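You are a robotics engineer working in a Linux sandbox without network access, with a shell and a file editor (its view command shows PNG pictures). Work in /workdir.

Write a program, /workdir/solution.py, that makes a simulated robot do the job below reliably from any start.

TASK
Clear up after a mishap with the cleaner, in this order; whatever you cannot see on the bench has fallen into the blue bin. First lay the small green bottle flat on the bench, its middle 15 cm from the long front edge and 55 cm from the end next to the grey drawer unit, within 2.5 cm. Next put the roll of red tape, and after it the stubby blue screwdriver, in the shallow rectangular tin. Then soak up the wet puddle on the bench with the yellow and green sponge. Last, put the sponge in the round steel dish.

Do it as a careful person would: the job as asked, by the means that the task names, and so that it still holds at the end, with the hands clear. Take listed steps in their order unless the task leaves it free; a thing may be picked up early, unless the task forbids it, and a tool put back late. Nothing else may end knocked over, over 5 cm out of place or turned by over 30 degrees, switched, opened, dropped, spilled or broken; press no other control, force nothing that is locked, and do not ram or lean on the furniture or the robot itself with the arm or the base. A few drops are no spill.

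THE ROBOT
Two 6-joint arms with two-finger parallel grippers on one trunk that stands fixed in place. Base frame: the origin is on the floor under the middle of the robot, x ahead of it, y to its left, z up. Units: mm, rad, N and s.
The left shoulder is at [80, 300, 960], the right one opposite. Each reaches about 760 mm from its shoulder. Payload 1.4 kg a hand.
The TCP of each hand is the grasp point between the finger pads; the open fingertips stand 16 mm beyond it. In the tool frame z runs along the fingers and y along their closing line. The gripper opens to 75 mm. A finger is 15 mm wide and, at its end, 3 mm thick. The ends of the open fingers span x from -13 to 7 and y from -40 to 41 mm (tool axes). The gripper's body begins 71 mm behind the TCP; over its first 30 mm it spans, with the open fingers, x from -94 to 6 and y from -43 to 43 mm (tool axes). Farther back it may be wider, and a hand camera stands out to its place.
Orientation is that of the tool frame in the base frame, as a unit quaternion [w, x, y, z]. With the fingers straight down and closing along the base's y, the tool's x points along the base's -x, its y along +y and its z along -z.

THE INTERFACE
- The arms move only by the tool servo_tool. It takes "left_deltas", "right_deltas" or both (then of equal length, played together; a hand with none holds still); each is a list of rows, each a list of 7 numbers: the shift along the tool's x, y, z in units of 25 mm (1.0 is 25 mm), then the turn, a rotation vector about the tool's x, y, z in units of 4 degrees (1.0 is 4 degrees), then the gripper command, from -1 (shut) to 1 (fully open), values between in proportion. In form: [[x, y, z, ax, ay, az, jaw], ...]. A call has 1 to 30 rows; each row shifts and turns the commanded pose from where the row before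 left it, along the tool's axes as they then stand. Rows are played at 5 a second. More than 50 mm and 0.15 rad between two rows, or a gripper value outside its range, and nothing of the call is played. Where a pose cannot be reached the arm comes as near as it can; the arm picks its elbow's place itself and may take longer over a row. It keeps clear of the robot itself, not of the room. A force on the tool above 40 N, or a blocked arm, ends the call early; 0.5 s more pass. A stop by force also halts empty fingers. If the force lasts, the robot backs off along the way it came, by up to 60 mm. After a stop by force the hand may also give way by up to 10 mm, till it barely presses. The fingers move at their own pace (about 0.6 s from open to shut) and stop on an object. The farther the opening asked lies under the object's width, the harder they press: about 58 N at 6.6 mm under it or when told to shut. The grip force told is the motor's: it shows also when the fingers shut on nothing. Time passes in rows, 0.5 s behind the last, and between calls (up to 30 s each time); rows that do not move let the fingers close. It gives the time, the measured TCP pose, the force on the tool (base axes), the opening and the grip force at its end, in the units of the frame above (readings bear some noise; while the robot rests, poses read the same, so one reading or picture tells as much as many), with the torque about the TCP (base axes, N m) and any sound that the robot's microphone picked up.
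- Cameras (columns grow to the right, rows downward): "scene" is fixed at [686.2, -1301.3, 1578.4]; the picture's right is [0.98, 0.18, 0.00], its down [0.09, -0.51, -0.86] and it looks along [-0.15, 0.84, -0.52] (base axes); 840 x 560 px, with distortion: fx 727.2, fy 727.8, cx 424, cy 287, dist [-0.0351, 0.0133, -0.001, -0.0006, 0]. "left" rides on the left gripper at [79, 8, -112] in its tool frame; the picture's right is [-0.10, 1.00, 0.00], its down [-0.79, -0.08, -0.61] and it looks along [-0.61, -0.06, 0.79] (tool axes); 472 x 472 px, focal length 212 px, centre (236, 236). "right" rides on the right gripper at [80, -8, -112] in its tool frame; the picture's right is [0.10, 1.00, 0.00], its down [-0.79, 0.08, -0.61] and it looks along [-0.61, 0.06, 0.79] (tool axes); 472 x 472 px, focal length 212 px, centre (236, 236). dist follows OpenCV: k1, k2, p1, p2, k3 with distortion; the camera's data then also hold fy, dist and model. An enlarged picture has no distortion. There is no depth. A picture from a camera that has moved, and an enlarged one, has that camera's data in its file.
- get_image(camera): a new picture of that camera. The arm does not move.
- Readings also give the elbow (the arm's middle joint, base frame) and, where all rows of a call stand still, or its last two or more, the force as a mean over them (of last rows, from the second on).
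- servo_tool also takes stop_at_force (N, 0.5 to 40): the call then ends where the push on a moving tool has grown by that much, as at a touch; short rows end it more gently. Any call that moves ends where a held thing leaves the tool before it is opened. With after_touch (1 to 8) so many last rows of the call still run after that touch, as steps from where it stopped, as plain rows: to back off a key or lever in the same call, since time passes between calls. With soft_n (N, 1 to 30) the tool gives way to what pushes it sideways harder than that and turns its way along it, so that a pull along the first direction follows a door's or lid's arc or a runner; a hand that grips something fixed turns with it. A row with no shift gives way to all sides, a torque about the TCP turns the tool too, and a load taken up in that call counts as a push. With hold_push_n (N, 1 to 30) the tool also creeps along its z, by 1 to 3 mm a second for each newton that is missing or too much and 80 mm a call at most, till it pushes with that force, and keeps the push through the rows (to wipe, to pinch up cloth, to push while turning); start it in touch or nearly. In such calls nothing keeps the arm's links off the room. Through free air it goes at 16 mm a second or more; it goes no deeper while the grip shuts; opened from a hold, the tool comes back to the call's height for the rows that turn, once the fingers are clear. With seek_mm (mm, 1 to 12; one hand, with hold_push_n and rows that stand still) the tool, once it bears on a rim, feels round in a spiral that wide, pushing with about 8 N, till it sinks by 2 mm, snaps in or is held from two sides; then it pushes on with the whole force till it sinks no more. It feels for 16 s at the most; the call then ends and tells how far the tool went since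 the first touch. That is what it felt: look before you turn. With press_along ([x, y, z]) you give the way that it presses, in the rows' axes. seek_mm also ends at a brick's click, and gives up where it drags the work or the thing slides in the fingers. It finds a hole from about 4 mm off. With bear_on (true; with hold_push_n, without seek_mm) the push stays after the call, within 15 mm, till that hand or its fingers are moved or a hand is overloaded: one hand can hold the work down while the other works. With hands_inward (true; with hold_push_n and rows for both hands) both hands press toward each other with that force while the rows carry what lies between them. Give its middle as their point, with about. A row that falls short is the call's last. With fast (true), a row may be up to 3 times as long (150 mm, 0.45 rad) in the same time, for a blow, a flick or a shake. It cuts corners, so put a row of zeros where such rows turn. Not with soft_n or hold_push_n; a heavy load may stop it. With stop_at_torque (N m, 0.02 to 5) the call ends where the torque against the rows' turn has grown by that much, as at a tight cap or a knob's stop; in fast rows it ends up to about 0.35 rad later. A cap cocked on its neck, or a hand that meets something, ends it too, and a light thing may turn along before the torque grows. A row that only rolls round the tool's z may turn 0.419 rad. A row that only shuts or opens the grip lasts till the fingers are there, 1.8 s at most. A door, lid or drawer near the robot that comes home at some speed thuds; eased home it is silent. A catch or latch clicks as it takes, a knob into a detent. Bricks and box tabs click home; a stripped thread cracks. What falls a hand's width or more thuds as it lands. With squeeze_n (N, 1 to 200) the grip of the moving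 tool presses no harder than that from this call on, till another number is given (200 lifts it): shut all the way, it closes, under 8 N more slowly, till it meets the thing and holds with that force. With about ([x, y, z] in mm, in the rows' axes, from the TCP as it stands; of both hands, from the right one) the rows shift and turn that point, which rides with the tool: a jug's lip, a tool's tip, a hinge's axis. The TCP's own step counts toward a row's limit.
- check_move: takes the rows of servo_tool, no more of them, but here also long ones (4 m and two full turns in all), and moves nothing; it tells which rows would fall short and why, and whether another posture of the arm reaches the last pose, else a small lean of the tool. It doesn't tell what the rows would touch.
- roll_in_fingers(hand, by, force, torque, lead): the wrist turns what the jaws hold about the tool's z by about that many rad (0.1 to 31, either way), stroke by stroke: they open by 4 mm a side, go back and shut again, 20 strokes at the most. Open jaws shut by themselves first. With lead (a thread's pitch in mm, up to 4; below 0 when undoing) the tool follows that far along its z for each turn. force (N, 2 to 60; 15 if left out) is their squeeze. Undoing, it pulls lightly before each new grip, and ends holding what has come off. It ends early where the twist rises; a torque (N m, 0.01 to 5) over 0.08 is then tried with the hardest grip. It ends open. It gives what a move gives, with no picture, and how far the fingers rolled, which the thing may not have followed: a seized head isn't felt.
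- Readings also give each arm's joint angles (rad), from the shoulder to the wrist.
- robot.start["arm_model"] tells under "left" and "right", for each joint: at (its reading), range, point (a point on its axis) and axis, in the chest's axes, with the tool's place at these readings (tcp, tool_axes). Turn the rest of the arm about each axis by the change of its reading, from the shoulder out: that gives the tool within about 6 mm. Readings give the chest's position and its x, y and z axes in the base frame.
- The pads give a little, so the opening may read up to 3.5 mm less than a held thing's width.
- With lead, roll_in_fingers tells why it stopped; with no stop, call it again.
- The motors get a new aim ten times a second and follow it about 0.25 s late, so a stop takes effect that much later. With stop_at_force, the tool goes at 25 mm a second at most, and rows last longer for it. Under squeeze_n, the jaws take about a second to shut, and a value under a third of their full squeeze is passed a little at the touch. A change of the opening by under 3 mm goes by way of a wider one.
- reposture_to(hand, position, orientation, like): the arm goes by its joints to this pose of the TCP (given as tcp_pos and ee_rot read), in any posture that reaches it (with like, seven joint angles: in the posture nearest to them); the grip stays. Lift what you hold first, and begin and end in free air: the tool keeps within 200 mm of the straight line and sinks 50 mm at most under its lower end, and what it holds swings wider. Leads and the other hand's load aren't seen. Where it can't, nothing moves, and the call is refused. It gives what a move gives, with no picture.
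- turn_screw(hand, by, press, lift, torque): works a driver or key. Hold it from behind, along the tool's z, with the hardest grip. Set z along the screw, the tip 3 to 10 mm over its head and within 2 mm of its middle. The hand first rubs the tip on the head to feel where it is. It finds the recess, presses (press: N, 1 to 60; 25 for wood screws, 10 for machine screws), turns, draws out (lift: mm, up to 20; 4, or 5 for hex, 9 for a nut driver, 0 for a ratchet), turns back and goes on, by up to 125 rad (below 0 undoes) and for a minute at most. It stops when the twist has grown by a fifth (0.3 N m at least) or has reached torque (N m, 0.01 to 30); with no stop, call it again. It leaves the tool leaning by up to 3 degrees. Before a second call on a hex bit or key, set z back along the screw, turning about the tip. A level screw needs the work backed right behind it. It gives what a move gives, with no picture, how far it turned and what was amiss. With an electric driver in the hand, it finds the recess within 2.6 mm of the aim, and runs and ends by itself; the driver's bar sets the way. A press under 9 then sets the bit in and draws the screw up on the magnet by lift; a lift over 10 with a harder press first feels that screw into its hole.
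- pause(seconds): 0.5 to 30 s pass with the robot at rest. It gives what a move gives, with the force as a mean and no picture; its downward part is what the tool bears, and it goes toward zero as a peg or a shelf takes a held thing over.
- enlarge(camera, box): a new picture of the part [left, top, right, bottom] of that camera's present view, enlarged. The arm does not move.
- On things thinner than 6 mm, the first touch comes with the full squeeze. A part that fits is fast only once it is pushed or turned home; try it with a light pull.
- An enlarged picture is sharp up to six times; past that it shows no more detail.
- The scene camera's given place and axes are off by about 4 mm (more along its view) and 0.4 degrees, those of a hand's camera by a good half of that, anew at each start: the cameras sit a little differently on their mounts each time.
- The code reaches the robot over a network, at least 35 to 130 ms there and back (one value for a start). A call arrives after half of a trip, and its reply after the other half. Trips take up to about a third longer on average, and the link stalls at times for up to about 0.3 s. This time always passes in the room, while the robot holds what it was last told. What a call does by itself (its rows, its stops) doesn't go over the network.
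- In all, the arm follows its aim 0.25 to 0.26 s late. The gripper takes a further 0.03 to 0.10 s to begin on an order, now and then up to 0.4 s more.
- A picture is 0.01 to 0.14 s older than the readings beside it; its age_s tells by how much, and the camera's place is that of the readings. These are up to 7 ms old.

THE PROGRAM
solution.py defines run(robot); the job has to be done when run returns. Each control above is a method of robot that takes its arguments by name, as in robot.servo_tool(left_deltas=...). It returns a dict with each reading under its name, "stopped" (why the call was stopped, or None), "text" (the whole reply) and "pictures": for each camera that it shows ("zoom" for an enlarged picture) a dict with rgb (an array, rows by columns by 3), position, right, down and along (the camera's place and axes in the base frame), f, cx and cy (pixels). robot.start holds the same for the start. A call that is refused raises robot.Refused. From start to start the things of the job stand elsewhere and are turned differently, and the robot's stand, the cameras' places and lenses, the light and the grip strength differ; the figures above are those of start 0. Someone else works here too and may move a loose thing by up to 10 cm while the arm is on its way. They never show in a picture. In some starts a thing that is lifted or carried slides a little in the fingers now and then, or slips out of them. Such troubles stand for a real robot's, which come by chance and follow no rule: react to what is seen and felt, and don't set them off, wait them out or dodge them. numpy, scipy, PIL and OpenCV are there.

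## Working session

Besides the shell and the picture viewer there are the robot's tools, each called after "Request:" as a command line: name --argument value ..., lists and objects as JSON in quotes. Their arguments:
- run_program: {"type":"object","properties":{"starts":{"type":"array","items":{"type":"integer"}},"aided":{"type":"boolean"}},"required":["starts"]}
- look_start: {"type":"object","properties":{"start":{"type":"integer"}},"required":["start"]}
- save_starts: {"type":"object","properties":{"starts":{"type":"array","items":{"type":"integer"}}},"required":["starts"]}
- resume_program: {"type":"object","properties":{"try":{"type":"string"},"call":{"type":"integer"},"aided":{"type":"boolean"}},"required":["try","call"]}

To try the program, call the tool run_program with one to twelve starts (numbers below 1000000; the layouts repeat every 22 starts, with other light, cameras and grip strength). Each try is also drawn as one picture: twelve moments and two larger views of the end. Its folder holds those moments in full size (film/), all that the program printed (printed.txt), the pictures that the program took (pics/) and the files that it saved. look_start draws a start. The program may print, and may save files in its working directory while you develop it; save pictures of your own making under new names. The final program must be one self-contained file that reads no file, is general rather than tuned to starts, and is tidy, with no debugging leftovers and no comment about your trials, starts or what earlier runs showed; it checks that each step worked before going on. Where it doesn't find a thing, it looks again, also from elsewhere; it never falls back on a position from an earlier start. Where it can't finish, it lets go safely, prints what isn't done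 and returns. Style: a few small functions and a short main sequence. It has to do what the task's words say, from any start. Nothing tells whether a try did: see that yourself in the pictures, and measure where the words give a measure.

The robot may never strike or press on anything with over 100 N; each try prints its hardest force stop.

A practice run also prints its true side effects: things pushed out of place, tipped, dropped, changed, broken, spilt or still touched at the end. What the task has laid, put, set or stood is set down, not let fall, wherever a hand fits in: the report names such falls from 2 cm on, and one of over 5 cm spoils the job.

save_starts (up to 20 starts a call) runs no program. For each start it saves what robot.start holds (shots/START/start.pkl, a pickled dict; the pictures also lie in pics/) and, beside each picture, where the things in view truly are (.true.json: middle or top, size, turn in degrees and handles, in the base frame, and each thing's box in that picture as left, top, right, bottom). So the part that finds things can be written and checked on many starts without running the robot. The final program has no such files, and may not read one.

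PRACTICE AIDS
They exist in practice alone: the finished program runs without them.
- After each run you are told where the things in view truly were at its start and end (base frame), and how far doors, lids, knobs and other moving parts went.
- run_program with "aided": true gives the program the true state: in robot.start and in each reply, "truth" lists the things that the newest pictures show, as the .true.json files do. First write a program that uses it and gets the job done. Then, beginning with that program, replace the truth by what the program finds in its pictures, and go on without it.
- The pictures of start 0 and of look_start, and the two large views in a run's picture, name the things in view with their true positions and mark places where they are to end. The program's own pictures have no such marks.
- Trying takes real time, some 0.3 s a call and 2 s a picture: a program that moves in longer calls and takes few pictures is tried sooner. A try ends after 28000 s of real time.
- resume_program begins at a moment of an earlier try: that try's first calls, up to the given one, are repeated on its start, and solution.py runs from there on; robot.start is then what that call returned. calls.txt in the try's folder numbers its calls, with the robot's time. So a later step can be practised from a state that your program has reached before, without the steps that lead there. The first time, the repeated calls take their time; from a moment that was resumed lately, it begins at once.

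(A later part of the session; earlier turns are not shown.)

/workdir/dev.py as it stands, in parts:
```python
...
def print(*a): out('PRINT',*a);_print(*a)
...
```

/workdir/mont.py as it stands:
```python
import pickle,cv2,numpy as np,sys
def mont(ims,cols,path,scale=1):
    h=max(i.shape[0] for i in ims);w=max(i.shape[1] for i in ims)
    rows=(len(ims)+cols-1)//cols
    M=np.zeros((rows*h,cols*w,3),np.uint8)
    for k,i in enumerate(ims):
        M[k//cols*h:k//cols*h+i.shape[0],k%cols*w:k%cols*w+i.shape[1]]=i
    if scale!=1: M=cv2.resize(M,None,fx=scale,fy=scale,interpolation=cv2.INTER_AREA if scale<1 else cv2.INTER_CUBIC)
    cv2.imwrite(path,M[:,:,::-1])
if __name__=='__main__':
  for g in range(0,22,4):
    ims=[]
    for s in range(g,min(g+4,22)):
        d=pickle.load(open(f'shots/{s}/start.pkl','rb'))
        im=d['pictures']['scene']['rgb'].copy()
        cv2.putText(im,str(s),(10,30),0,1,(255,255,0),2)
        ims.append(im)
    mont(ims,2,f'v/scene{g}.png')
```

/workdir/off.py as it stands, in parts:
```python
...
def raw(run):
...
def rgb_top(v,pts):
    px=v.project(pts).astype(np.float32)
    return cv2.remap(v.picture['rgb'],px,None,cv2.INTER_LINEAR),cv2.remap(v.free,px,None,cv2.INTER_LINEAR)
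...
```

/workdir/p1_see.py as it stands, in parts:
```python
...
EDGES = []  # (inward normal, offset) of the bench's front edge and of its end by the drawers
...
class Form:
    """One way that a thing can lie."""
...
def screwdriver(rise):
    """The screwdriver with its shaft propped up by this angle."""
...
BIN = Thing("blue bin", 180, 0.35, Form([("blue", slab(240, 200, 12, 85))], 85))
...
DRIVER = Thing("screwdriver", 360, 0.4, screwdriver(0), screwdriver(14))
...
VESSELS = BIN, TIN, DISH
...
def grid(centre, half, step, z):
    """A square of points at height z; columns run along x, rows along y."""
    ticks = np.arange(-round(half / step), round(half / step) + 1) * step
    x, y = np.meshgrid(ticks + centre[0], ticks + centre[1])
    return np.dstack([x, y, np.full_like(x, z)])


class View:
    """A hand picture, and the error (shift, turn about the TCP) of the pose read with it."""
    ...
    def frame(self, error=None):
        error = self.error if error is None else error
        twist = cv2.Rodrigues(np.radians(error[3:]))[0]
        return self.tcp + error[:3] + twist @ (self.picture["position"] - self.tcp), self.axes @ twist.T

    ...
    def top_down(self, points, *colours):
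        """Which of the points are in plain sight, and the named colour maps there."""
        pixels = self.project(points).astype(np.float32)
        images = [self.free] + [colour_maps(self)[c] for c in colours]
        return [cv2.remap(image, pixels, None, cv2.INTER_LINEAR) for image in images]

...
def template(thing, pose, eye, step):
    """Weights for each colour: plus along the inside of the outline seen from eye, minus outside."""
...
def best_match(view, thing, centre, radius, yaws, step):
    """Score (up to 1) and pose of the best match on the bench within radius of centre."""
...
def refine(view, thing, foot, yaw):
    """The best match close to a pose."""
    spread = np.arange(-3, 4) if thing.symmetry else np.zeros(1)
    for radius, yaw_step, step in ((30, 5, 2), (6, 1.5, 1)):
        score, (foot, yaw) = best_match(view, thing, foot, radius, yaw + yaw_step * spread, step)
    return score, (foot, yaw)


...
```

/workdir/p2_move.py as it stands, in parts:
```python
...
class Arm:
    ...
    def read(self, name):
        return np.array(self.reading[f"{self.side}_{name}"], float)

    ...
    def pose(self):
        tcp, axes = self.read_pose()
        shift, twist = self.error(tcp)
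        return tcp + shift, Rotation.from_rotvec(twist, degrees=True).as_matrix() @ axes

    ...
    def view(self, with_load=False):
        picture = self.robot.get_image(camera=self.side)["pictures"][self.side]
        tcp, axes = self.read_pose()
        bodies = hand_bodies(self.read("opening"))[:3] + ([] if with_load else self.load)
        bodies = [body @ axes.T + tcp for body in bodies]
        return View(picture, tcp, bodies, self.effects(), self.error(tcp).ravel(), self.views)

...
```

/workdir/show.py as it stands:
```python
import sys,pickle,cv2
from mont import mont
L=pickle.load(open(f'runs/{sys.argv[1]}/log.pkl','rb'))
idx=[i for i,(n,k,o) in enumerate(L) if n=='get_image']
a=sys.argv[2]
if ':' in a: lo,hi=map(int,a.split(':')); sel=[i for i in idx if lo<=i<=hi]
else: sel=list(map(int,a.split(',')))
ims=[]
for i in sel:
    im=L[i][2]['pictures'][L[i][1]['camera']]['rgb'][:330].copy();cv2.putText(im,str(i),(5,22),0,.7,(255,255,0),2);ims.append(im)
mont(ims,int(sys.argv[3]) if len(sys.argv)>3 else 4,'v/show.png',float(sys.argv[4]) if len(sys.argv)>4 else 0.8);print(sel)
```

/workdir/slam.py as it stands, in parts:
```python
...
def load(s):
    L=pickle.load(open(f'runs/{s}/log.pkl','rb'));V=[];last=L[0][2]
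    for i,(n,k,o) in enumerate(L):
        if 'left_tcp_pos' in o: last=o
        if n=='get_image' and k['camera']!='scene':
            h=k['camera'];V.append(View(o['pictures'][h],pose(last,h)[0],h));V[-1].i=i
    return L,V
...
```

View /workdir/v/show.png

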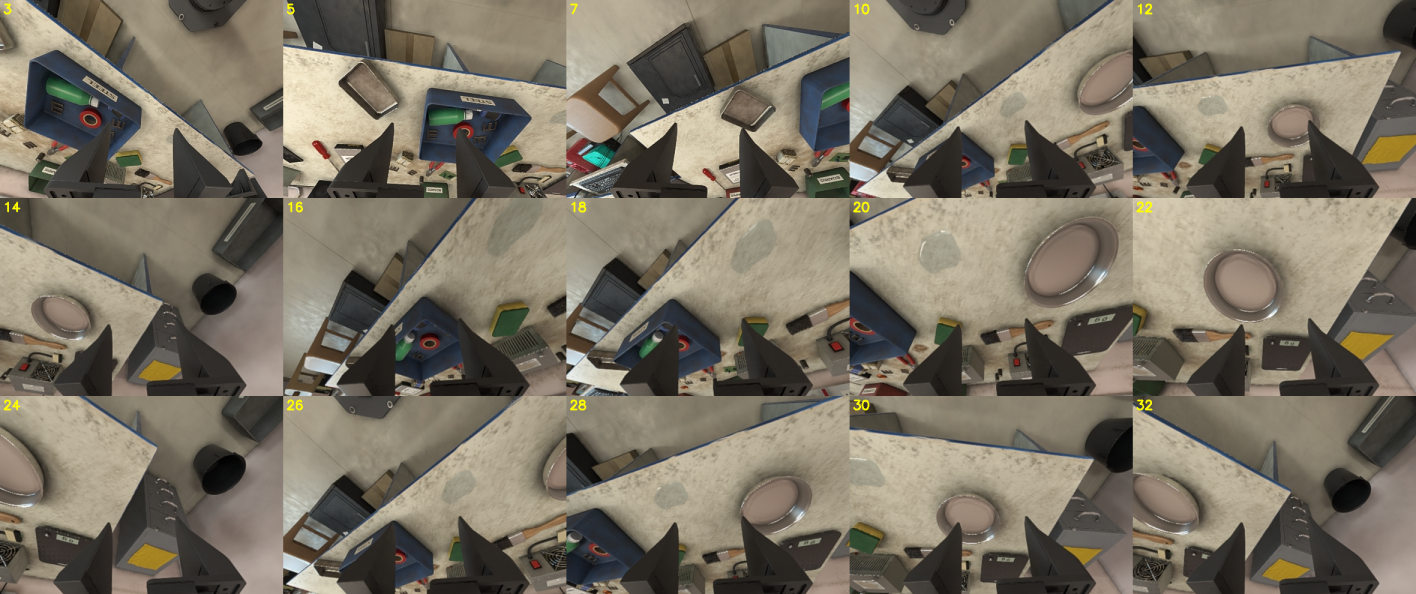

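```bash
cd /workdir && grep -n "PLAN\|PLACE\|PRINT\|spot tin\|confirm tin\|held\|spot tape\|spot screw" runs/016_start2/dev.txt | cut -c1-200; python3 intin.py 016_start50 016_start1 016_start2 016_start4 016_start14 016_start15
```

```text
10: 14 spot tin 0.45  [ 529. -404.] 70 err [1. 0.] 0 z776 tilt 0 
26: 22 PLAN sponge 2.1 (0, 0, 19) 180 40 [631. 100. 760. 138.   0.] [468. 562. 760. 165.   0.] 
42: 35 PLACE sponge 1.1 (0, 0, 19) 180 40  [468. 562. 760. 165.   0.] 
63: 52 spot tape 0.88  [ 543. -116.] 0 err [2. 2.] 0 z773 tilt 0 
64: 52 spot screwdriver 0.48  [461. -62.] 268 err [1. 4.] -2 z780 tilt 0  forms 0.48 0.46
65: 52 PLAN bottle 8.9 (5, 0, 22) 0 35 [ 485. -177.  764.  105.    0.] [536.  76. 760.  10.   0.] 
81: 65 PLACE bottle 4.4 (5, 0, 22) 0 35  [536.  76. 760.  10.   0.] 
100: 82 PLAN screwdriver 39.6 (2, 0, 16.5) 180 25 [461. -62. 764. 268.  18.] [ 533. -443.  764.   80.   12.] loc [-35. -17.] 10
103: 84 spot tape 1.06  [ 543. -116.] 0 err [2. 2.] 0 z773 tilt 0 
105: 84 spot screwdriver 0.75  [461. -63.] 267 err [-0.  3.] 0 z780 tilt 0  forms 0.55 0.75 0.46 0.67
106: 84 PLAN tape 4.6 (0, 24, 9.5) 180 5 [ 543. -116.  764.  100.    0.] [ 528. -373.  764.  160.    0.] loc [28. 11.] 90
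125:100 spot tin 0.68  [ 530. -405.] 70 err [ 2. -1.] 0 z776 tilt 0 
126:100 PLACE tape 2.3 (0, 24, 9.5) 180 5  [ 529. -374.  764.  160.    0.] loc [28. 11.] 90
132:105 confirm tin 0.35  [ 530. -405.] 70 err [ 2. -1.] 0 z776 tilt 0  seen 0.75
133:106 held [(0.46, array([0.3, 2.2])), (0.51, array([-2.2,  0.3])), (0.54, array([-4.7, -1.7]))]
150:122 spot tape 1.01  [ 528. -372.] 160 err [ 3. -0.] 0 z773 tilt 0 
151:122 spot tin 0.66  [ 528. -403.] 72 err [ 2. -1.] 0 z776 tilt 0 
154:124 spot screwdriver 0.75  [461. -63.] 266 err [-0.  3.] -2 z780 tilt 0  forms 0.55 0.75 0.45 0.65
156:124 PLAN screwdriver 41.1 (2, 0, 16.5) 180 25 [461. -63. 764. 266.  18.] [ 533. -442.  764.   82.   12.] loc [-35. -17.] 10
174:139 spot tin 0.59  [ 528. -403.] 72 err [ 2. -1.] 0 z776 tilt 0 
175:139 PLACE screwdriver 24.0 (2, 0, 16.5) 180 25  [ 533. -442.  764.   82.   12.] loc [-35. -17.] 10
181:144 confirm tin 0.39  [ 529. -403.] 72 err [ 3. -1.] 0 z776 tilt 0  seen 0.46
186:148 PRINT Trying again, because something is under the right hand.
191:153 spot tin 0.59  [ 536. -411.] 76 err [ 3. -1.] -0 z776 tilt 0 
192:153 PLACE screwdriver 24.0 (2, 0, 16.5) 180 25  [ 544. -449.  764.   86.   12.] loc [-35. -17.] 10
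197:157 confirm tin 0.36  [ 536. -411.] 76 err [ 3. -1.] -0 z776 tilt 0  seen 0.46
206:165 PRINT Trying again, because something is under the right hand.
211:170 spot tin 0.65  [ 542. -417.] 80 err [ 2. -1.] 0 z776 tilt 0 
212:170 PLACE screwdriver 26.0 (2, 0, 16.5) 180 25  [ 553. -454.  764.   90.   12.] loc [-35. -17.] 10
218:175 confirm tin 0.37  [ 543. -417.] 80 err [ 3. -1.] 0 z776 tilt 0  seen 0.44
228:184 spot screwdriver 0.29 LOW [ 578. -461.] 84 err [12. -4.] -4 z787 tilt 12  forms 0.29 0.29 0.21 0.19
231:186 spot screwdriver 0.19 LOW [639. -11.] 170 err [ 73. 446.] 83 z787 tilt 12  forms 0.19 0.05 0.16 0.05
234:188 spot screwdriver 0.32 LOW [ 579. -457.] 86 err [13. -0.] -0 z787 tilt 12  forms 0.32 0.32 0.16 0.31
237:190 spot screwdriver 0.43  [ 564. -462.] 80 err [-2. -5.] -7 z787 tilt 12  forms 0.34 0.22 0.26 0.43
238:190 spot tin 0.66  [ 553. -425.] 86 err [ 4. -2.] -0 z776 tilt 0 
239:190 spot tape 0.79  [ 544. -395.] 160 err [ 4. -1.] 0 z773 tilt 0 
249:197 PLAN sponge 2.1 (0, 0, 19) 180 20 [470. 562. 760. 165.   0.] [458. 167. 760. 190.   0.] 
263:208 PLACE sponge 1.6 (0, 0, 19) 180 20  [458. 167. 760. 190.   0.] 
302:238 PLACE sponge 1.2 (0, 0, 19) 180 20  [450. 341. 772. 130.   0.] loc [0. 0.] 130
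016_start50
128 handle (-25, -15, 821) yaw 7 rise 0 tape (29, 13, 773) 0 tin [470, -380, 776] 174 0 o 33.7 Fz -1.2
129 handle (-27, -11, 827) yaw 7 rise 0 tape (29, 13, 773) 0 tin [470, -380, 776] 174 0 o 33.7 Fz -1.6
130 handle (-27, -11, 826) yaw 7 rise 0 tape (29, 13, 773) 0 tin [470, -380, 776] 174 0 o 33.7 Fz -0.3
131 handle (-27, -12, 805) yaw 7 rise 0 tape (29, 13, 773) 0 tin [470, -380, 776] 174 0 o 33.7 Fz 1.2
132 handle (-37, -23, 798) yaw 7 rise 0 tape (29, 13, 773) 0 tin [470, -380, 776] 174 0 o 33.7 Fz 0.2
133 handle (-38, -23, 789) yaw 9 rise 4 tape (29, 12, 773) 0 tin [472, -380, 776] 174 0 o 33.8 Fz 2.6
134 handle (-38, -22, 782) yaw 9 rise 13 tape (29, 13, 773) 0 tin [472, -379, 776] 175 0 o 33.7 Fz 6.1
135 handle (-37, -20, 781) yaw 8 rise 13 tape (30, 13, 773) 0 tin [474, -374, 776] 178 0 o 47.6 Fz 5.0
136 handle (-37, -20, 781) yaw 8 rise 13 tape (30, 13, 773) 0 tin [474, -374, 776] 178 0 o 47.6 Fz -2.5
016_start1
145 handle (24, -11, 825) yaw 139 rise -2 tape (-29, 11, 773) 0 tin [511, -472, 776] 146 0 o 33.4 Fz 1.4
146 handle (31, -10, 817) yaw 140 rise -4 tape (-29, 11, 773) 0 tin [511, -472, 776] 146 0 o 33.4 Fz -0.3
147 handle (25, -11, 820) yaw 140 rise -2 tape (-29, 11, 773) 0 tin [511, -472, 776] 146 0 o 33.4 Fz -1.5
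148 handle (26, -9, 801) yaw 140 rise -4 tape (-29, 11, 773) 0 tin [511, -472, 776] 146 0 o 33.4 Fz 0.5
149 handle (30, -20, 795) yaw 140 rise -2 tape (-30, 12, 773) 0 tin [511, -472, 776] 146 0 o 33.4 Fz 0.2
150 handle (34, -20, 795) yaw 140 rise -2 tape (-26, 12, 773) 0 tin [511, -472, 776] 146 0 o 33.4 Fz -1.6
151 handle (35, -20, 795) yaw 140 rise -2 tape (-25, 12, 773) 0 tin [511, -472, 776] 146 0 o 33.4 Fz 1.3
152 handle (36, -20, 795) yaw 140 rise -2 tape (-24, 12, 773) 0 tin [511, -472, 776] 146 0 o 33.4 Fz 2.5
153 handle (38, -20, 785) yaw 140 rise 8 tape (-24, 12, 774) 0 tin [511, -472, 776] 146 0 o 33.4 Fz 5.8
154 handle (38, -20, 785) yaw 140 rise 8 tape (-24, 12, 774) 0 tin [511, -472, 776] 146 0 o 33.4 Fz 6.1
155 handle (37, -20, 797) yaw 138 rise 6 tape (-25, 12, 773) 0 tin [500, -465, 776] 149 0 o 33.4 Fz -4.6
164 handle (27, -13, 819) yaw 141 rise 6 tape (-25, 12, 773) 0 tin [500, -465, 776] 149 0 o 33.4 Fz 0.3
165 handle (23, -12, 821) yaw 141 rise 6 tape (-25, 12, 773) 0 tin [500, -465, 776] 149 0 o 33.4 Fz -1.9
166 handle (29, -12, 815) yaw 141 rise 8 tape (-25, 12, 773) 0 tin [500, -465, 776] 149 0 o 33.4 Fz -0.8
167 handle (24, -11, 821) yaw 141 rise 6 tape (-25, 12, 773) 0 tin [500, -465, 776] 149 0 o 33.4 Fz -2.3
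168 handle (26, -11, 818) yaw 141 rise 8 tape (-25, 12, 773) 0 tin [500, -465, 776] 149 0 o 33.4 Fz -1.6
169 handle (26, -10, 802) yaw 140 rise 8 tape (-25, 12, 773) 0 tin [500, -465, 776] 149 0 o 33.4 Fz 1.3
170 handle (26, -11, 797) yaw 140 rise 6 tape (-25, 12, 773) 0 tin [500, -465, 776] 149 0 o 33.4 Fz 0.9
171 handle (22, -10, 800) yaw 141 rise 8 tape (-25, 12, 773) 0 tin [500, -465, 776] 149 0 o 33.4 Fz -1.8
172 handle (26, -11, 798) yaw 141 rise 8 tape (-25, 12, 773) 0 tin [500, -465, 776] 149 0 o 33.4 Fz -1.3
173 handle (37, -21, 791) yaw 140 rise 8 tape (-25, 12, 773) 0 tin [500, -464, 776] 149 0 o 33.4 Fz -1.4
174 handle (35, -21, 783) yaw 140 rise 11 tape (-25, 12, 774) 0 tin [500, -464, 776] 149 0 o 33.4 Fz 6.0
175 handle (35, -20, 781) yaw 141 rise 15 tape (-25, 12, 773) 0 tin [500, -463, 776] 148 0 o 47.5 Fz 2.6
016_start2
145 handle (27, 10, 821) yaw 189 rise 2 tape (-28, -11, 773) 0 tin [526, -402, 776] -109 0 o 34.6 Fz -1.7
146 handle (25, 12, 806) yaw 189 rise 0 tape (-28, -11, 773) 0 tin [526, -402, 776] -109 0 o 34.6 Fz 1.1
147 handle (34, 23, 797) yaw 189 rise 0 tape (-28, -11, 773) 0 tin [526, -402, 776] -109 0 o 34.6 Fz -0.4
148 handle (32, 23, 796) yaw 183 rise 0 tape (-28, -12, 773) 0 tin [533, -410, 776] -103 0 o 34.6 Fz 5.7
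149 handle (32, 23, 796) yaw 183 rise 0 tape (-28, -11, 773) 0 tin [533, -410, 776] -103 0 o 34.6 Fz 5.1
150 handle (32, 13, 807) yaw 183 rise 0 tape (-28, -11, 773) 0 tin [533, -410, 776] -103 0 o 34.6 Fz -4.0
158 handle (26, 8, 819) yaw 187 rise 2 tape (-28, -11, 773) 0 tin [533, -410, 776] -103 0 o 34.6 Fz -1.9
159 handle (26, 11, 824) yaw 187 rise 0 tape (-28, -11, 773) 0 tin [533, -410, 776] -103 0 o 34.6 Fz -2.8
160 handle (25, 11, 807) yaw 188 rise 0 tape (-28, -11, 773) 0 tin [533, -410, 776] -103 0 o 34.6 Fz 1.1
161 handle (25, 12, 805) yaw 188 rise 0 tape (-28, -11, 773) 0 tin [533, -410, 776] -103 0 o 34.6 Fz 0.9
162 handle (35, 21, 796) yaw 188 rise 0 tape (-28, -11, 773) 0 tin [533, -410, 776] -103 0 o 34.6 Fz -0.4
163 handle (36, 27, 802) yaw 188 rise 0 tape (-28, -11, 773) 0 tin [533, -411, 776] -103 0 o 34.6 Fz 2.1
164 handle (36, 23, 797) yaw 188 rise 0 tape (-28, -11, 773) 0 tin [533, -411, 776] -103 0 o 34.6 Fz 2.2
165 handle (34, 22, 796) yaw 184 rise 0 tape (-29, -11, 773) 0 tin [539, -416, 776] -100 0 o 34.6 Fz 7.3
166 handle (34, 21, 796) yaw 184 rise 0 tape (-29, -11, 773) 0 tin [540, -416, 776] -100 0 o 34.6 Fz 6.6
167 handle (35, 12, 807) yaw 184 rise 0 tape (-29, -11, 773) 0 tin [540, -416, 776] -100 0 o 34.6 Fz -3.8
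176 handle (29, 10, 821) yaw 188 rise 0 tape (-29, -11, 773) 0 tin [540, -416, 776] -100 0 o 34.4 Fz -1.8
177 handle (27, 12, 805) yaw 188 rise 0 tape (-29, -11, 773) 0 tin [540, -416, 776] -100 0 o 34.4 Fz 2.0
178 handle (36, 23, 797) yaw 188 rise 2 tape (-29, -11, 773) 0 tin [540, -416, 776] -100 0 o 34.4 Fz 0.6
179 handle (34, 24, 796) yaw 184 rise 0 tape (-28, -11, 773) 0 tin [545, -421, 776] -96 0 o 34.4 Fz 5.2
180 handle (34, 19, 781) yaw 180 rise 13 tape (-28, -11, 773) 0 tin [549, -423, 776] -93 0 o 47.5 Fz 4.1
016_start4
121 handle (-27, -3, 826) yaw 36 rise 4 tape (29, 12, 773) 0 tin [528, -336, 776] -81 0 o 34.1 Fz 0.3
122 handle (-26, -6, 806) yaw 36 rise 2 tape (29, 12, 773) 0 tin [528, -336, 776] -81 0 o 34.1 Fz -1.0
123 handle (-36, -16, 796) yaw 36 rise 2 tape (29, 12, 773) 0 tin [528, -336, 776] -81 0 o 34.1 Fz 0.3
124 handle (-35, -19, 786) yaw 39 rise 8 tape (28, 12, 773) 0 tin [528, -336, 776] -81 0 o 34.1 Fz 3.2
125 handle (-35, -19, 783) yaw 40 rise 11 tape (28, 12, 774) 1 tin [528, -336, 776] -81 0 o 34.2 Fz 3.0
126 handle (-36, -19, 781) yaw 41 rise 13 tape (28, 12, 774) 1 tin [528, -336, 776] -81 0 o 34.2 Fz 5.8
127 handle (-37, -19, 781) yaw 41 rise 13 tape (28, 12, 773) 0 tin [529, -334, 776] -82 0 o 46.8 Fz 2.9
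128 handle (-36, -18, 781) yaw 41 rise 13 tape (28, 12, 773) 0 tin [528, -332, 776] -81 0 o 46.9 Fz -0.4
016_start14
143 handle (27, -11, 821) yaw 140 rise 0 tape (-28, 11, 773) 0 tin [519, -375, 776] 171 0 o 33.3 Fz -0.5
144 handle (27, -10, 802) yaw 140 rise 0 tape (-28, 11, 773) 0 tin [519, -375, 776] 171 0 o 33.3 Fz 1.4
145 handle (37, -17, 795) yaw 140 rise 0 tape (-28, 11, 773) 0 tin [519, -375, 776] 171 0 o 33.3 Fz -0.4
146 handle (37, -18, 795) yaw 140 rise 0 tape (-28, 11, 773) 0 tin [519, -375, 776] 171 0 o 33.3 Fz -2.0
147 handle (37, -19, 785) yaw 139 rise 8 tape (-28, 11, 773) 0 tin [519, -375, 776] 171 0 o 33.6 Fz 5.6
148 handle (36, -19, 781) yaw 139 rise 13 tape (-29, 12, 773) 0 tin [518, -374, 776] 171 0 o 47.2 Fz 3.0
016_start15
133 handle (25, 11, 825) yaw 186 rise 0 tape (-30, -12, 773) 0 tin [443, -396, 776] -107 0 o 34.6 Fz 1.4
134 handle (26, 8, 802) yaw 186 rise 2 tape (-30, -12, 773) 0 tin [443, -396, 776] -107 0 o 34.6 Fz 2.5
135 handle (26, 9, 801) yaw 186 rise 0 tape (-30, -12, 773) 0 tin [443, -396, 776] -107 0 o 34.6 Fz -0.5
136 handle (37, 25, 800) yaw 186 rise 0 tape (-30, -12, 773) 0 tin [443, -396, 776] -107 0 o 34.5 Fz -0.2
137 handle (37, 20, 797) yaw 186 rise 0 tape (-30, -12, 773) 0 tin [443, -396, 776] -107 0 o 34.5 Fz 1.1
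138 handle (37, 21, 785) yaw 187 rise 8 tape (-29, -12, 773) 0 tin [447, -398, 776] -103 0 o 34.2 Fz 2.8
139 handle (37, 21, 781) yaw 190 rise 13 tape (-29, -12, 773) 0 tin [447, -398, 776] -103 0 o 34.2 Fz 2.8
140 handle (37, 21, 781) yaw 190 rise 13 tape (-29, -12, 773) 0 tin [447, -398, 776] -103 0 o 34.3 Fz 3.8
141 handle (37, 21, 781) yaw 190 rise 13 tape (-29, -13, 773) 0 tin [447, -398, 776] -103 0 o 34.2 Fz 1.5
142 handle (37, 20, 781) yaw 189 rise 13 tape (-29, -13, 773) 0 tin [447, -398, 776] -103 0 o 34.2 Fz 2.6
143 handle (37, 20, 781) yaw 188 rise 13 tape (-28, -13, 773) 0 tin [448, -398, 776] -103 0 o 46.9 Fz 4.7
144 handle (36, 14, 781) yaw 186 rise 13 tape (-30, -12, 773) 0 tin [439, -394, 776] -107 0 o 47.4 Fz -2.0
```

```bash
cd /workdir && grep -n "PLAN\|PLACE\|PRINT\|spot tin\|confirm tin\|held\|spot tape\|spot screw" runs/016_start1/dev.txt | cut -c1-200
```

```text
10: 14 spot tin 0.41  [ 513. -478.] 146 err [ 3. -7.] 0 z776 tilt 0 
17: 16 PLAN sponge 2.5 (0, 0, 19) 0 40 [623.  39. 760.  -3.   0.] [504. 518. 760. 345.   0.] 
37: 33 PLACE sponge 1.1 (0, 0, 19) 0 40  [504. 518. 760. 345.   0.] 
61: 53 spot tape 0.88  [ 545. -170.] 0 err [ 4. -2.] 0 z773 tilt 0 
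62: 53 spot screwdriver 0.51  [ 462. -115.] 268 err [2. 1.] -2 z780 tilt 0  forms 0.51 0.47
63: 53 PLAN bottle 6.9 (-10, 0, 22) 0 25 [ 487. -231.  764.  105.    6.] [538.  31. 760.  15.   0.] 
77: 64 PLACE bottle 3.0 (-10, 0, 22) 0 25  [538.  31. 760.  15.   0.] 
101: 86 PLAN screwdriver 28.3 (2, 0, 16.5) 0 0 [ 462. -115.  764.  268.  -18.] [ 493. -445.  764.  286.    6.] loc [ 35. -17.] 140
104: 88 spot tape 1.05  [ 545. -170.] 0 err [ 4. -2.] 0 z773 tilt 0 
106: 88 spot screwdriver 0.79  [ 462. -116.] 268 err [2. 0.] -0 z780 tilt 0  forms 0.59 0.79 0.48 0.68
107: 88 PLAN tape 4.8 (0, 24, 9.5) 0 10 [ 545. -170.  764.   80.    0.] [ 530. -503.  764.  416.    0.] loc [-28.  12.] 270
125:103 spot tin 0.58  [ 512. -477.] 146 err [ 2. -6.] 0 z776 tilt 0 
126:103 PLACE tape 2.3 (0, 24, 9.5) 0 10  [ 529. -502.  764.  416.    0.] loc [-28.  12.] 270
132:108 confirm tin 0.39  [ 512. -478.] 146 err [ 2. -7.] 0 z776 tilt 0  seen 0.75
133:109 held [(0.48, array([0.6, 2.8])), (0.53, array([3.1, 0.8])), (0.55, array([5.8, 0.3]))]
144:119 spot tape 1.00  [ 533. -507.] 416 err [ 4. -9.] -0 z773 tilt 0 
145:119 spot tin 0.53  [ 513. -480.] 145 err [ 2. -8.] -1 z776 tilt 0 
148:121 spot screwdriver 0.80  [ 462. -115.] 267 err [2. 1.] -2 z780 tilt 0  forms 0.60 0.80 0.45 0.66
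150:121 PLAN screwdriver 30.4 (2, 0, 16.5) 0 0 [ 462. -115.  764.  267.  -18.] [ 494. -446.  764.  285.    6.] loc [ 35. -17.] 140
170:138 spot tin 0.48  [ 513. -479.] 146 err [ 2. -7.] 0 z776 tilt 0 
171:138 PLACE screwdriver 17.0 (2, 0, 16.5) 0 0  [ 493. -445.  764.  286.    6.] loc [ 35. -17.] 140
178:144 confirm tin 0.20 LOW [ 512. -478.] 146 err [ 1. -6.] 0 z776 tilt 0  seen 0.65
188:153 PRINT Trying again, because something is under the right hand.
193:158 spot tin 0.59  [ 502. -471.] 148 err [ 2. -6.] -0 z776 tilt 0 
194:158 PLACE screwdriver 15.9 (2, 0, 16.5) 0 0  [ 481. -438.  764.  288.    6.] loc [ 35. -17.] 140
200:163 confirm tin 0.22 LOW [ 502. -470.] 150 err [ 2. -5.] 1 z776 tilt 0  seen 0.65
217:179 spot screwdriver 0.54  [ 483. -436.] 295 err [ 2. -7.] 6 z788 tilt 26  forms 0.34 0.54 0.32 0.52
218:179 spot tin 0.49  [ 503. -470.] 148 err [ 3. -7.] 0 z776 tilt 0 
219:179 spot tape 0.92  [ 519. -495.] 416 err [ 4. -8.] -0 z773 tilt 0 
229:186 PLAN sponge 2.1 (0, 0, 19) 0 20 [507. 519. 760. 345.   0.] [461. 116. 760.  20.   0.] 
249:203 PLACE sponge 1.6 (0, 0, 19) 0 20  [461. 116. 760.  20.   0.] 
284:230 PLACE sponge 1.2 (0, 0, 19) 0 20  [480. 297. 772. 350.   0.] loc [0. 0.] 350
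```

```bash
cd /workdir && python3 show.py 016_start2 175,184,188,190 4 0.9; sed -n 218,232p runs/016_start2/dev.txt | cut -c1-200
```

```text
[175, 184, 188, 190]
175 confirm tin 0.37  [ 543. -417.] 80 err [ 3. -1.] 0 z776 tilt 0  seen 0.44
176 move r [ 545. -441.  830.] [-93. -25. -11.] d [ 0. -2. -2.] F [12. -1. -2.] o 34.4 sp 79
177 move r [ 547. -440.  812.] [-93. -25. -11.] d [ 1. -1.  1.] F [ 0. -0.  2.] o 34.4 sp 85
178 move r [ 555. -452.  804.] [-93. -25. -11.] d [-0.  1. -1.] F [-9.  2.  1.] o 34.4 sp 77
179 move r [ 563. -455.  801.] [-93. -26. -13.] d [ 8. -2. 17.] F [-3.  2.  5.] o 34.4 sp 77
180 jaws r [ 563. -456.  800.] [-93. -26. -13.] d [0. 0. 0.] F [-3.  2.  4.] o 47.5 sp 78
181 move r [ 561. -454.  821.] [-93. -26. -12.] d [ -2.   1. -14.] F [-1.  0. -0.] o 47.5 sp 68
182 move r [ 563. -456.  898.] [-93. -26. -14.] d [ 0. -0. -2.] F [ 7. -1. -1.] o 47.5 sp 52
183 move r [ 527. -444.  945.] [-18.  -4. -13.] d [-1.  2.  5.] F [13. -3.  4.] o 47.5 sp 6
184 look r [ 0.   2.4 -5.   2.7  3.2 -0.2] 1200 120
184 spot screwdriver 0.29 LOW [ 578. -461.] 84 err [12. -4.] -4 z787 tilt 12  forms 0.29 0.29 0.21 0.19
185 move r [ 522. -138.  941.] [ 21.   4. -12.] d [ 3. -9.  1.] F [-12.  -5.  -4.] o 47.5 sp 1
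186 look r [-0.3 -8.6 -5.4 -0.5  3.9 -0.4] 722 120
186 spot screwdriver 0.19 LOW [639. -11.] 170 err [ 73. 446.] 83 z787 tilt 12  forms 0.19 0.05 0.16 0.05
187 move r [ 482. -553.  946.] [-32.  -7. -10.] d [6. 6. 6.] F [-10.   5.  -3.] o 47.5 sp -5
```

View /workdir/v/show.png

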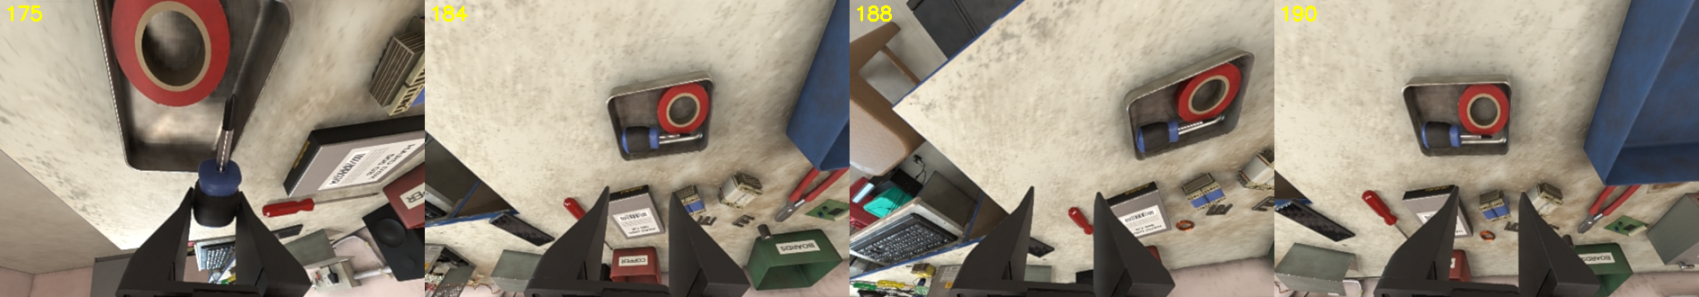

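```bash
cd /workdir && for r in runs/01[3-6]_*; do [ -f $r/dev.txt ] && echo "$r $(awk '/PLACE screwdriver/{p=1} p&&/spot screwdriver/{print $4, ($5=="LOW"?"L":"")}' $r/dev.txt | tr '\n' ' ')"; done; cat off.py
```

```text
runs/013_start0 0.26 L 0.25 L 
runs/013_start16 0.29 L 0.29 L 
runs/013_start22 0.20 L 0.25 L 
runs/013_start7 0.30 L 0.30 L 
runs/013_start9 0.33 L 0.33 L 
runs/014_start38 
runs/014_start44 0.19 L 0.20 L 
runs/014_start47 0.29 L 0.29 L 
runs/014_start49 0.29 L 0.29 L 
runs/014_start54 0.37 L 0.37 L 
runs/014_start66 0.24 L 0.24 L 
runs/015_start38 0.39 L 0.17 L 0.39 L 0.40  
runs/015_start50 
runs/015_start52 0.48  
runs/015_start55 
runs/015_start56 0.50  
runs/015_start57 0.54  
runs/015_start88 0.42  
runs/016_start1 0.54  
runs/016_start14 0.53  
runs/016_start15 0.51  
runs/016_start2 0.29 L 0.19 L 0.32 L 0.43  
runs/016_start4 0.52  
runs/016_start50 0.49  
runs/016_start55 
"""offline harness"""
import pickle,sys,os,time,types,json,glob,builtins
import numpy as np
from mont import mont
src=open('p1_see.py').read()+open('p2_move.py').read()+open('p3_task.py').read()+open('dev.py').read().split('_print=print')[0]
exec(compile(src,'sol','exec'),globals())
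def raw(run):
    L=pickle.load(open(f'runs/{run}/log.pkl','rb'));last=L[0][2];out=[];T=truth(last.get('truth',[]))
    for i,(n,k,o) in enumerate(L):
        if 'left_tcp_pos' in o: last=o
        T={**T,**truth(o.get('truth') or [])}
        if n=='get_image':
            h=k['camera'];p=np.array(last[h+'_tcp_pos'],float);A=Rotation.from_quat(np.roll(last[h+'_ee_rot'],-1)).as_matrix()
            out.append(types.SimpleNamespace(i=i,side=h,picture=o['pictures'][h],tcp=p,axes=A,bodies=[b@A.T+p for b in hand_bodies(last[h+'_opening'])[:3]],T=T))
    return out
def rgb_top(v,pts):
    px=v.project(pts).astype(np.float32)
    return cv2.remap(v.picture['rgb'],px,None,cv2.INTER_LINEAR),cv2.remap(v.free,px,None,cv2.INTER_LINEAR)
def layout(s):
    T={}
    for f in glob.glob(f'shots/{s}/pics/*.true.json'):
        t=json.load(open(f));T.update(truth(t if isinstance(t,list) else t['things']))
    B=T[BIN][0]*[1,1,0]
    rel={BOTTLE:([-36,-49],104),TAPE:([21,12],0),DRIVER:([-60,64],-90)}
    for th in THINGS:
        c,yaw=(B[:2]+rel[th][0],rel[th][1]) if th in rel else T[th][:2]
        th.pose=(np.array([c[0],c[1],764. if th in rel else 760.]),yaw)
    EDGES[:]=[(np.array([1.,0,0]),B[0]-140),(np.array([0,-1.,0]),-(B[1]+760))]
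    robot=types.SimpleNamespace(start=pickle.load(open(f'shots/{s}/start.pkl','rb')))
    g=grid(B+[-69,302,0],42,2,760).reshape(-1,3);puddle=g[np.linalg.norm((g-B-[-69,302,760])/[27,41,1],axis=1)<1]
    return Arm(robot,'left'),Arm(robot,'right'),B,puddle
```

```bash
cd /workdir && export OMP_NUM_THREADS=1 OPENBLAS_NUM_THREADS=1 && cat > t28.py <<'E'
from off import *
def fits(view,thing,pose,step=1):
    st=template(thing,pose,view.frame()[0],step);m=len(st[0])//2
    pts=grid(pose[0],m*step,step,pose[0][2]+thing.form.level)
    cols=list(dict.fromkeys(c for c,_ in thing.form.parts if c))
    fr,*maps=view.top_down(pts,*cols)
    return {c:round(float((fr*(2*k-1)*w).sum()),2) for c,k,w in zip(cols,maps,st)},maps,pts
ims=[]
for run in sorted(glob.glob('runs/01[3-6]_*')):
    run=run[5:]
    if not os.path.exists(f'runs/{run}/dev.txt'):continue
    D=open(f'runs/{run}/dev.txt').read().split('PLACE screwdriver')
    if len(D)<2: continue
    ids=[int(l.split()[0]) for l in D[-1].split('\n') if 'spot screwdriver' in l][:1]
    R={r.i:r for r in raw(run)};ERR=pickle.load(open(f'runs/{run}/errs.pkl','rb'))[0]
    for i in ids:
        r=R[i]
        for th in VESSELS:
            c=r.T[th];th.pose=(np.r_[c[0][:2],760],c[1])
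        B=BIN.pose[0];EDGES[:]=[(np.array([1.,0,0]),B[0]-140),(np.array([0,-1.,0]),-(B[1]+760))]
        v=View(r.picture,r.tcp,r.bodies,None,ERR[i],[]);DRIVER.form=DRIVER.forms[1]
        c=r.T[DRIVER];sc,pose=refine(v,DRIVER,np.r_[c[0][:2],764],c[1])
        f,maps,pts=fits(v,DRIVER,pose);print(run,i,round(sc,2),(pose[0]-c[0])[:2].round(),f)
        pts=grid(pose[0],70,1,780);rgb=rgb_top(v,pts)[0];_,*maps=v.top_down(pts,'edge','cobalt','black')
        ims.append(np.hstack([np.clip(rgb*1.6,0,255).astype(np.uint8),(np.dstack([maps[2],maps[0],maps[1]])*255).astype(np.uint8)]))
mont(ims,5,'v/show.png',1.0)
E
python3 t28.py
```

```text
013_start0 188 0.28 [10. -2.] {'edge': 0.32, 'cobalt': 0.22, 'black': 0.32}
013_start16 160 0.29 [  7. -15.] {'edge': 0.27, 'cobalt': 0.36, 'black': 0.25}
013_start22 210 0.14 [-7.  1.] {'edge': 0.23, 'cobalt': 0.09, 'black': 0.14}
013_start7 163 0.34 [ 6. -6.] {'edge': 0.27, 'cobalt': 0.44, 'black': 0.32}
013_start9 134 0.36 [ 8. -4.] {'edge': 0.26, 'cobalt': 0.37, 'black': 0.46}
014_start44 243 0.23 [ 7. -1.] {'edge': 0.11, 'cobalt': 0.38, 'black': 0.27}
014_start47 152 0.27 [  4. -11.] {'edge': 0.23, 'cobalt': 0.27, 'black': 0.34}
014_start49 152 0.31 [  3. -11.] {'edge': 0.15, 'cobalt': 0.31, 'black': 0.65}
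014_start54 149 0.37 [ 0. -7.] {'edge': 0.24, 'cobalt': 0.34, 'black': 0.58}
014_start66 236 0.27 [-1. -6.] {'edge': 0.19, 'cobalt': 0.38, 'black': 0.26}
015_start38 148 0.22 [ 10. -11.] {'edge': 0.18, 'cobalt': 0.2, 'black': 0.26}
015_start52 152 0.31 [6. 1.] {'edge': 0.21, 'cobalt': 0.38, 'black': 0.37}
015_start56 169 0.29 [-7.  6.] {'edge': 0.22, 'cobalt': 0.26, 'black': 0.38}
015_start57 144 0.37 [ 1. -4.] {'edge': 0.28, 'cobalt': 0.38, 'black': 0.48}
015_start88 203 0.25 [ 5. -5.] {'edge': 0.13, 'cobalt': 0.48, 'black': 0.22}
016_start1 179 0.36 [  3. -10.] {'edge': 0.24, 'cobalt': 0.36, 'black': 0.55}
016_start14 152 0.37 [ 4. -7.] {'edge': 0.32, 'cobalt': 0.32, 'black': 0.5}
016_start15 147 0.27 [0. 4.] {'edge': 0.21, 'cobalt': 0.3, 'black': 0.32}
016_start2 184 0.23 [12. -6.] {'edge': 0.25, 'cobalt': 0.15, 'black': 0.33}
016_start4 131 0.35 [ 4. -5.] {'edge': 0.23, 'cobalt': 0.4, 'black': 0.47}
016_start50 139 0.3 [-1.  5.] {'edge': 0.18, 'cobalt': 0.47, 'black': 0.31}
```

View /workdir/v/show.png

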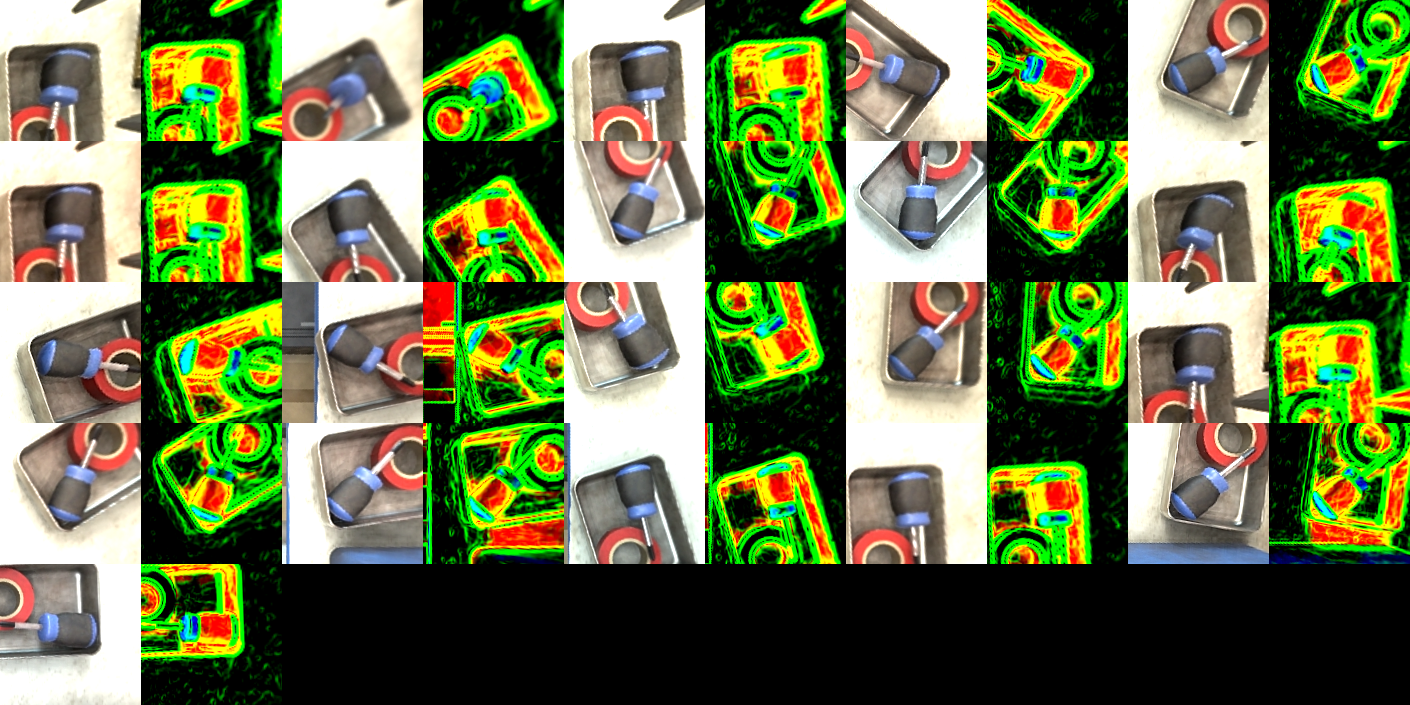

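```bash
cd /workdir && export OMP_NUM_THREADS=1 OPENBLAS_NUM_THREADS=1 && cat > t29.py <<'E'
from off import *
def sd(rise,col):
    f=screwdriver(rise);return Form([(col if c=='cobalt' else c,p) for c,p in f.parts],f.level,f.grips)
F={'cob':sd(14,'cobalt'),'blue':sd(14,'blue'),'flat':sd(0,'cobalt')}
for run in sorted(glob.glob('runs/01[3-6]_*')):
    run=run[5:]
    if not os.path.exists(f'runs/{run}/dev.txt'):continue
    D=open(f'runs/{run}/dev.txt').read().split('PLACE screwdriver')
    if len(D)<2: continue
    ids=[int(l.split()[0]) for l in D[-1].split('\n') if 'spot screwdriver' in l][:1]
    before=[int(l.split()[0]) for l in D[0].split('\n') if 'spot tin' in l][-1]
    R={r.i:r for r in raw(run)};ERR=pickle.load(open(f'runs/{run}/errs.pkl','rb'))[0]
    for i in ids:
        r=R[i]
        for th in VESSELS:
            c=r.T[th];th.pose=(np.r_[c[0][:2],760],c[1])
        B=BIN.pose[0];EDGES[:]=[(np.array([1.,0,0]),B[0]-140),(np.array([0,-1.,0]),-(B[1]+760))]
        v=View(r.picture,r.tcp,r.bodies,None,ERR[i],[]);c=r.T[DRIVER];s=run
        q=R[before];v0=View(q.picture,q.tcp,q.bodies,None,ERR[before],[])
        for n,DRIVER.form in F.items():
            sc,pose=refine(v,DRIVER,np.r_[c[0][:2],764],c[1])
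            absent=refine(v0,DRIVER,np.r_[c[0][:2],764],c[1])[0]
            fp,fpose=refine(v,DRIVER,*best_match(v,DRIVER,B+[190,-170,0],90,np.arange(0,360,10),3)[1])
            s+=' | %s %.2f %s abs %.2f fp %.2f %s'%(n,sc,(pose[0]-c[0])[:2].round(),absent,fp,(fpose[0]-B)[:2].round())
        print(s)
E
python3 t29.py
```

```text
013_start0 | cob 0.28 [10. -2.] abs 0.30 fp 0.14 [ 173. -153.] | blue 0.33 [10. -6.] abs 0.28 fp 0.19 [ 241. -243.] | flat 0.26 [12. -6.] abs 0.19 fp 0.13 [ 174. -155.]
013_start16 | cob 0.29 [  7. -15.] abs 0.13 fp 0.14 [ 180. -164.] | blue 0.29 [  6. -15.] abs 0.13 fp 0.20 [ 248. -252.] | flat 0.29 [ 13. -21.] abs 0.14 fp 0.14 [ 183. -162.]
013_start22 | cob 0.14 [-7.  1.] abs 0.19 fp 0.18 [  99. -264.] | blue 0.24 [-7.  1.] abs 0.24 fp 0.15 [187. -78.] | flat 0.24 [5. 2.] abs 0.18 fp 0.17 [ 102. -260.]
013_start7 | cob 0.34 [ 6. -6.] abs 0.15 fp 0.19 [ 241. -234.] | blue 0.37 [ 6. -6.] abs 0.15 fp 0.21 [ 240. -232.] | flat 0.32 [12. -3.] abs 0.15 fp 0.23 [ 184. -255.]
013_start9 | cob 0.36 [ 8. -4.] abs 0.08 fp 0.24 [ 251. -242.] | blue 0.40 [ 7. -3.] abs 0.08 fp 0.23 [ 258. -232.] | flat 0.30 [ 7. -3.] abs 0.08 fp 0.24 [ 255. -243.]
014_start44 | cob 0.23 [ 7. -1.] abs 0.24 fp 0.12 [ 174. -156.] | blue 0.29 [12. -7.] abs 0.25 fp 0.14 [177. -92.] | flat 0.21 [11. -8.] abs 0.19 fp 0.17 [  98. -272.]
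014_start47 | cob 0.27 [  4. -11.] abs 0.17 fp 0.25 [ 182. -262.] | blue 0.35 [  4. -12.] abs 0.17 fp 0.28 [ 183. -262.] | flat 0.29 [-4. -8.] abs 0.14 fp 0.27 [ 184. -261.]
014_start49 | cob 0.31 [  3. -11.] abs 0.07 fp 0.13 [ 178. -162.] | blue 0.42 [  2. -10.] abs 0.07 fp 0.14 [182. -95.] | flat 0.29 [ 2. -9.] abs 0.08 fp 0.11 [ 161. -164.]
014_start54 | cob 0.37 [ 0. -7.] abs 0.09 fp 0.11 [ 175. -253.] | blue 0.45 [ 0. -7.] abs 0.09 fp 0.16 [165. -81.] | flat 0.37 [ 1. -1.] abs 0.10 fp 0.12 [ 150. -163.]
014_start66 | cob 0.27 [-1. -6.] abs 0.19 fp 0.13 [ 177. -154.] | blue 0.30 [12. -8.] abs 0.20 fp 0.13 [176. -91.] | flat 0.24 [  5. -11.] abs 0.17 fp 0.16 [  74. -248.]
015_start38 | cob 0.22 [ 10. -11.] abs 0.13 fp 0.24 [ 181. -253.] | blue 0.25 [  8. -11.] abs 0.13 fp 0.25 [ 174. -254.] | flat 0.19 [-3.  4.] abs 0.11 fp 0.25 [ 186. -255.]
015_start52 | cob 0.31 [6. 1.] abs 0.11 fp 0.15 [ 174. -160.] | blue 0.37 [ 6. -3.] abs 0.11 fp 0.15 [ 174. -160.] | flat 0.28 [ 5. -4.] abs 0.11 fp 0.13 [ 160. -159.]
015_start56 | cob 0.29 [-7.  6.] abs 0.18 fp 0.23 [ 240. -240.] | blue 0.36 [5. 1.] abs 0.18 fp 0.22 [ 251. -229.] | flat 0.31 [-4.  3.] abs 0.18 fp 0.24 [ 247. -242.]
015_start57 | cob 0.37 [ 1. -4.] abs 0.07 fp 0.19 [ 241. -251.] | blue 0.44 [ 0. -3.] abs 0.07 fp 0.19 [ 174. -257.] | flat 0.32 [-2. -2.] abs 0.08 fp 0.16 [ 178. -256.]
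015_start88 | cob 0.25 [ 5. -5.] abs 0.17 fp 0.13 [ 173. -159.] | blue 0.27 [-10.  -8.] abs 0.17 fp 0.15 [186. -85.] | flat 0.24 [  9. -13.] abs 0.17 fp 0.17 [ 104. -273.]
016_start1 | cob 0.36 [  3. -10.] abs 0.10 fp 0.16 [  92. -235.] | blue 0.46 [  3. -10.] abs 0.10 fp 0.16 [  92. -235.] | flat 0.35 [ 3. -7.] abs 0.10 fp 0.15 [  94. -233.]
016_start14 | cob 0.37 [ 4. -7.] abs 0.10 fp 0.13 [ 243. -233.] | blue 0.47 [ 3. -7.] abs 0.10 fp 0.21 [ 208. -222.] | flat 0.31 [ 4. -5.] abs 0.10 fp 0.20 [ 190. -260.]
016_start15 | cob 0.27 [0. 4.] abs 0.16 fp 0.15 [ 176. -160.] | blue 0.32 [0. 4.] abs 0.16 fp 0.14 [180. -87.] | flat 0.31 [ 0. -2.] abs 0.18 fp 0.13 [ 158. -160.]
016_start2 | cob 0.23 [12. -6.] abs 0.18 fp 0.19 [ 247. -250.] | blue 0.31 [13. -7.] abs 0.18 fp 0.20 [ 189. -256.] | flat 0.29 [12. -5.] abs 0.19 fp 0.21 [ 186. -257.]
016_start4 | cob 0.35 [ 4. -5.] abs 0.11 fp 0.21 [  77. -134.] | blue 0.43 [ 3. -4.] abs 0.11 fp 0.32 [  75. -139.] | flat 0.31 [ 3. -4.] abs 0.12 fp 0.20 [  94. -190.]
016_start50 | cob 0.30 [-1.  5.] abs 0.15 fp 0.21 [ 176. -256.] | blue 0.33 [7. 5.] abs 0.15 fp 0.25 [ 170. -256.] | flat 0.29 [5. 5.] abs 0.13 fp 0.29 [ 183. -256.]
```

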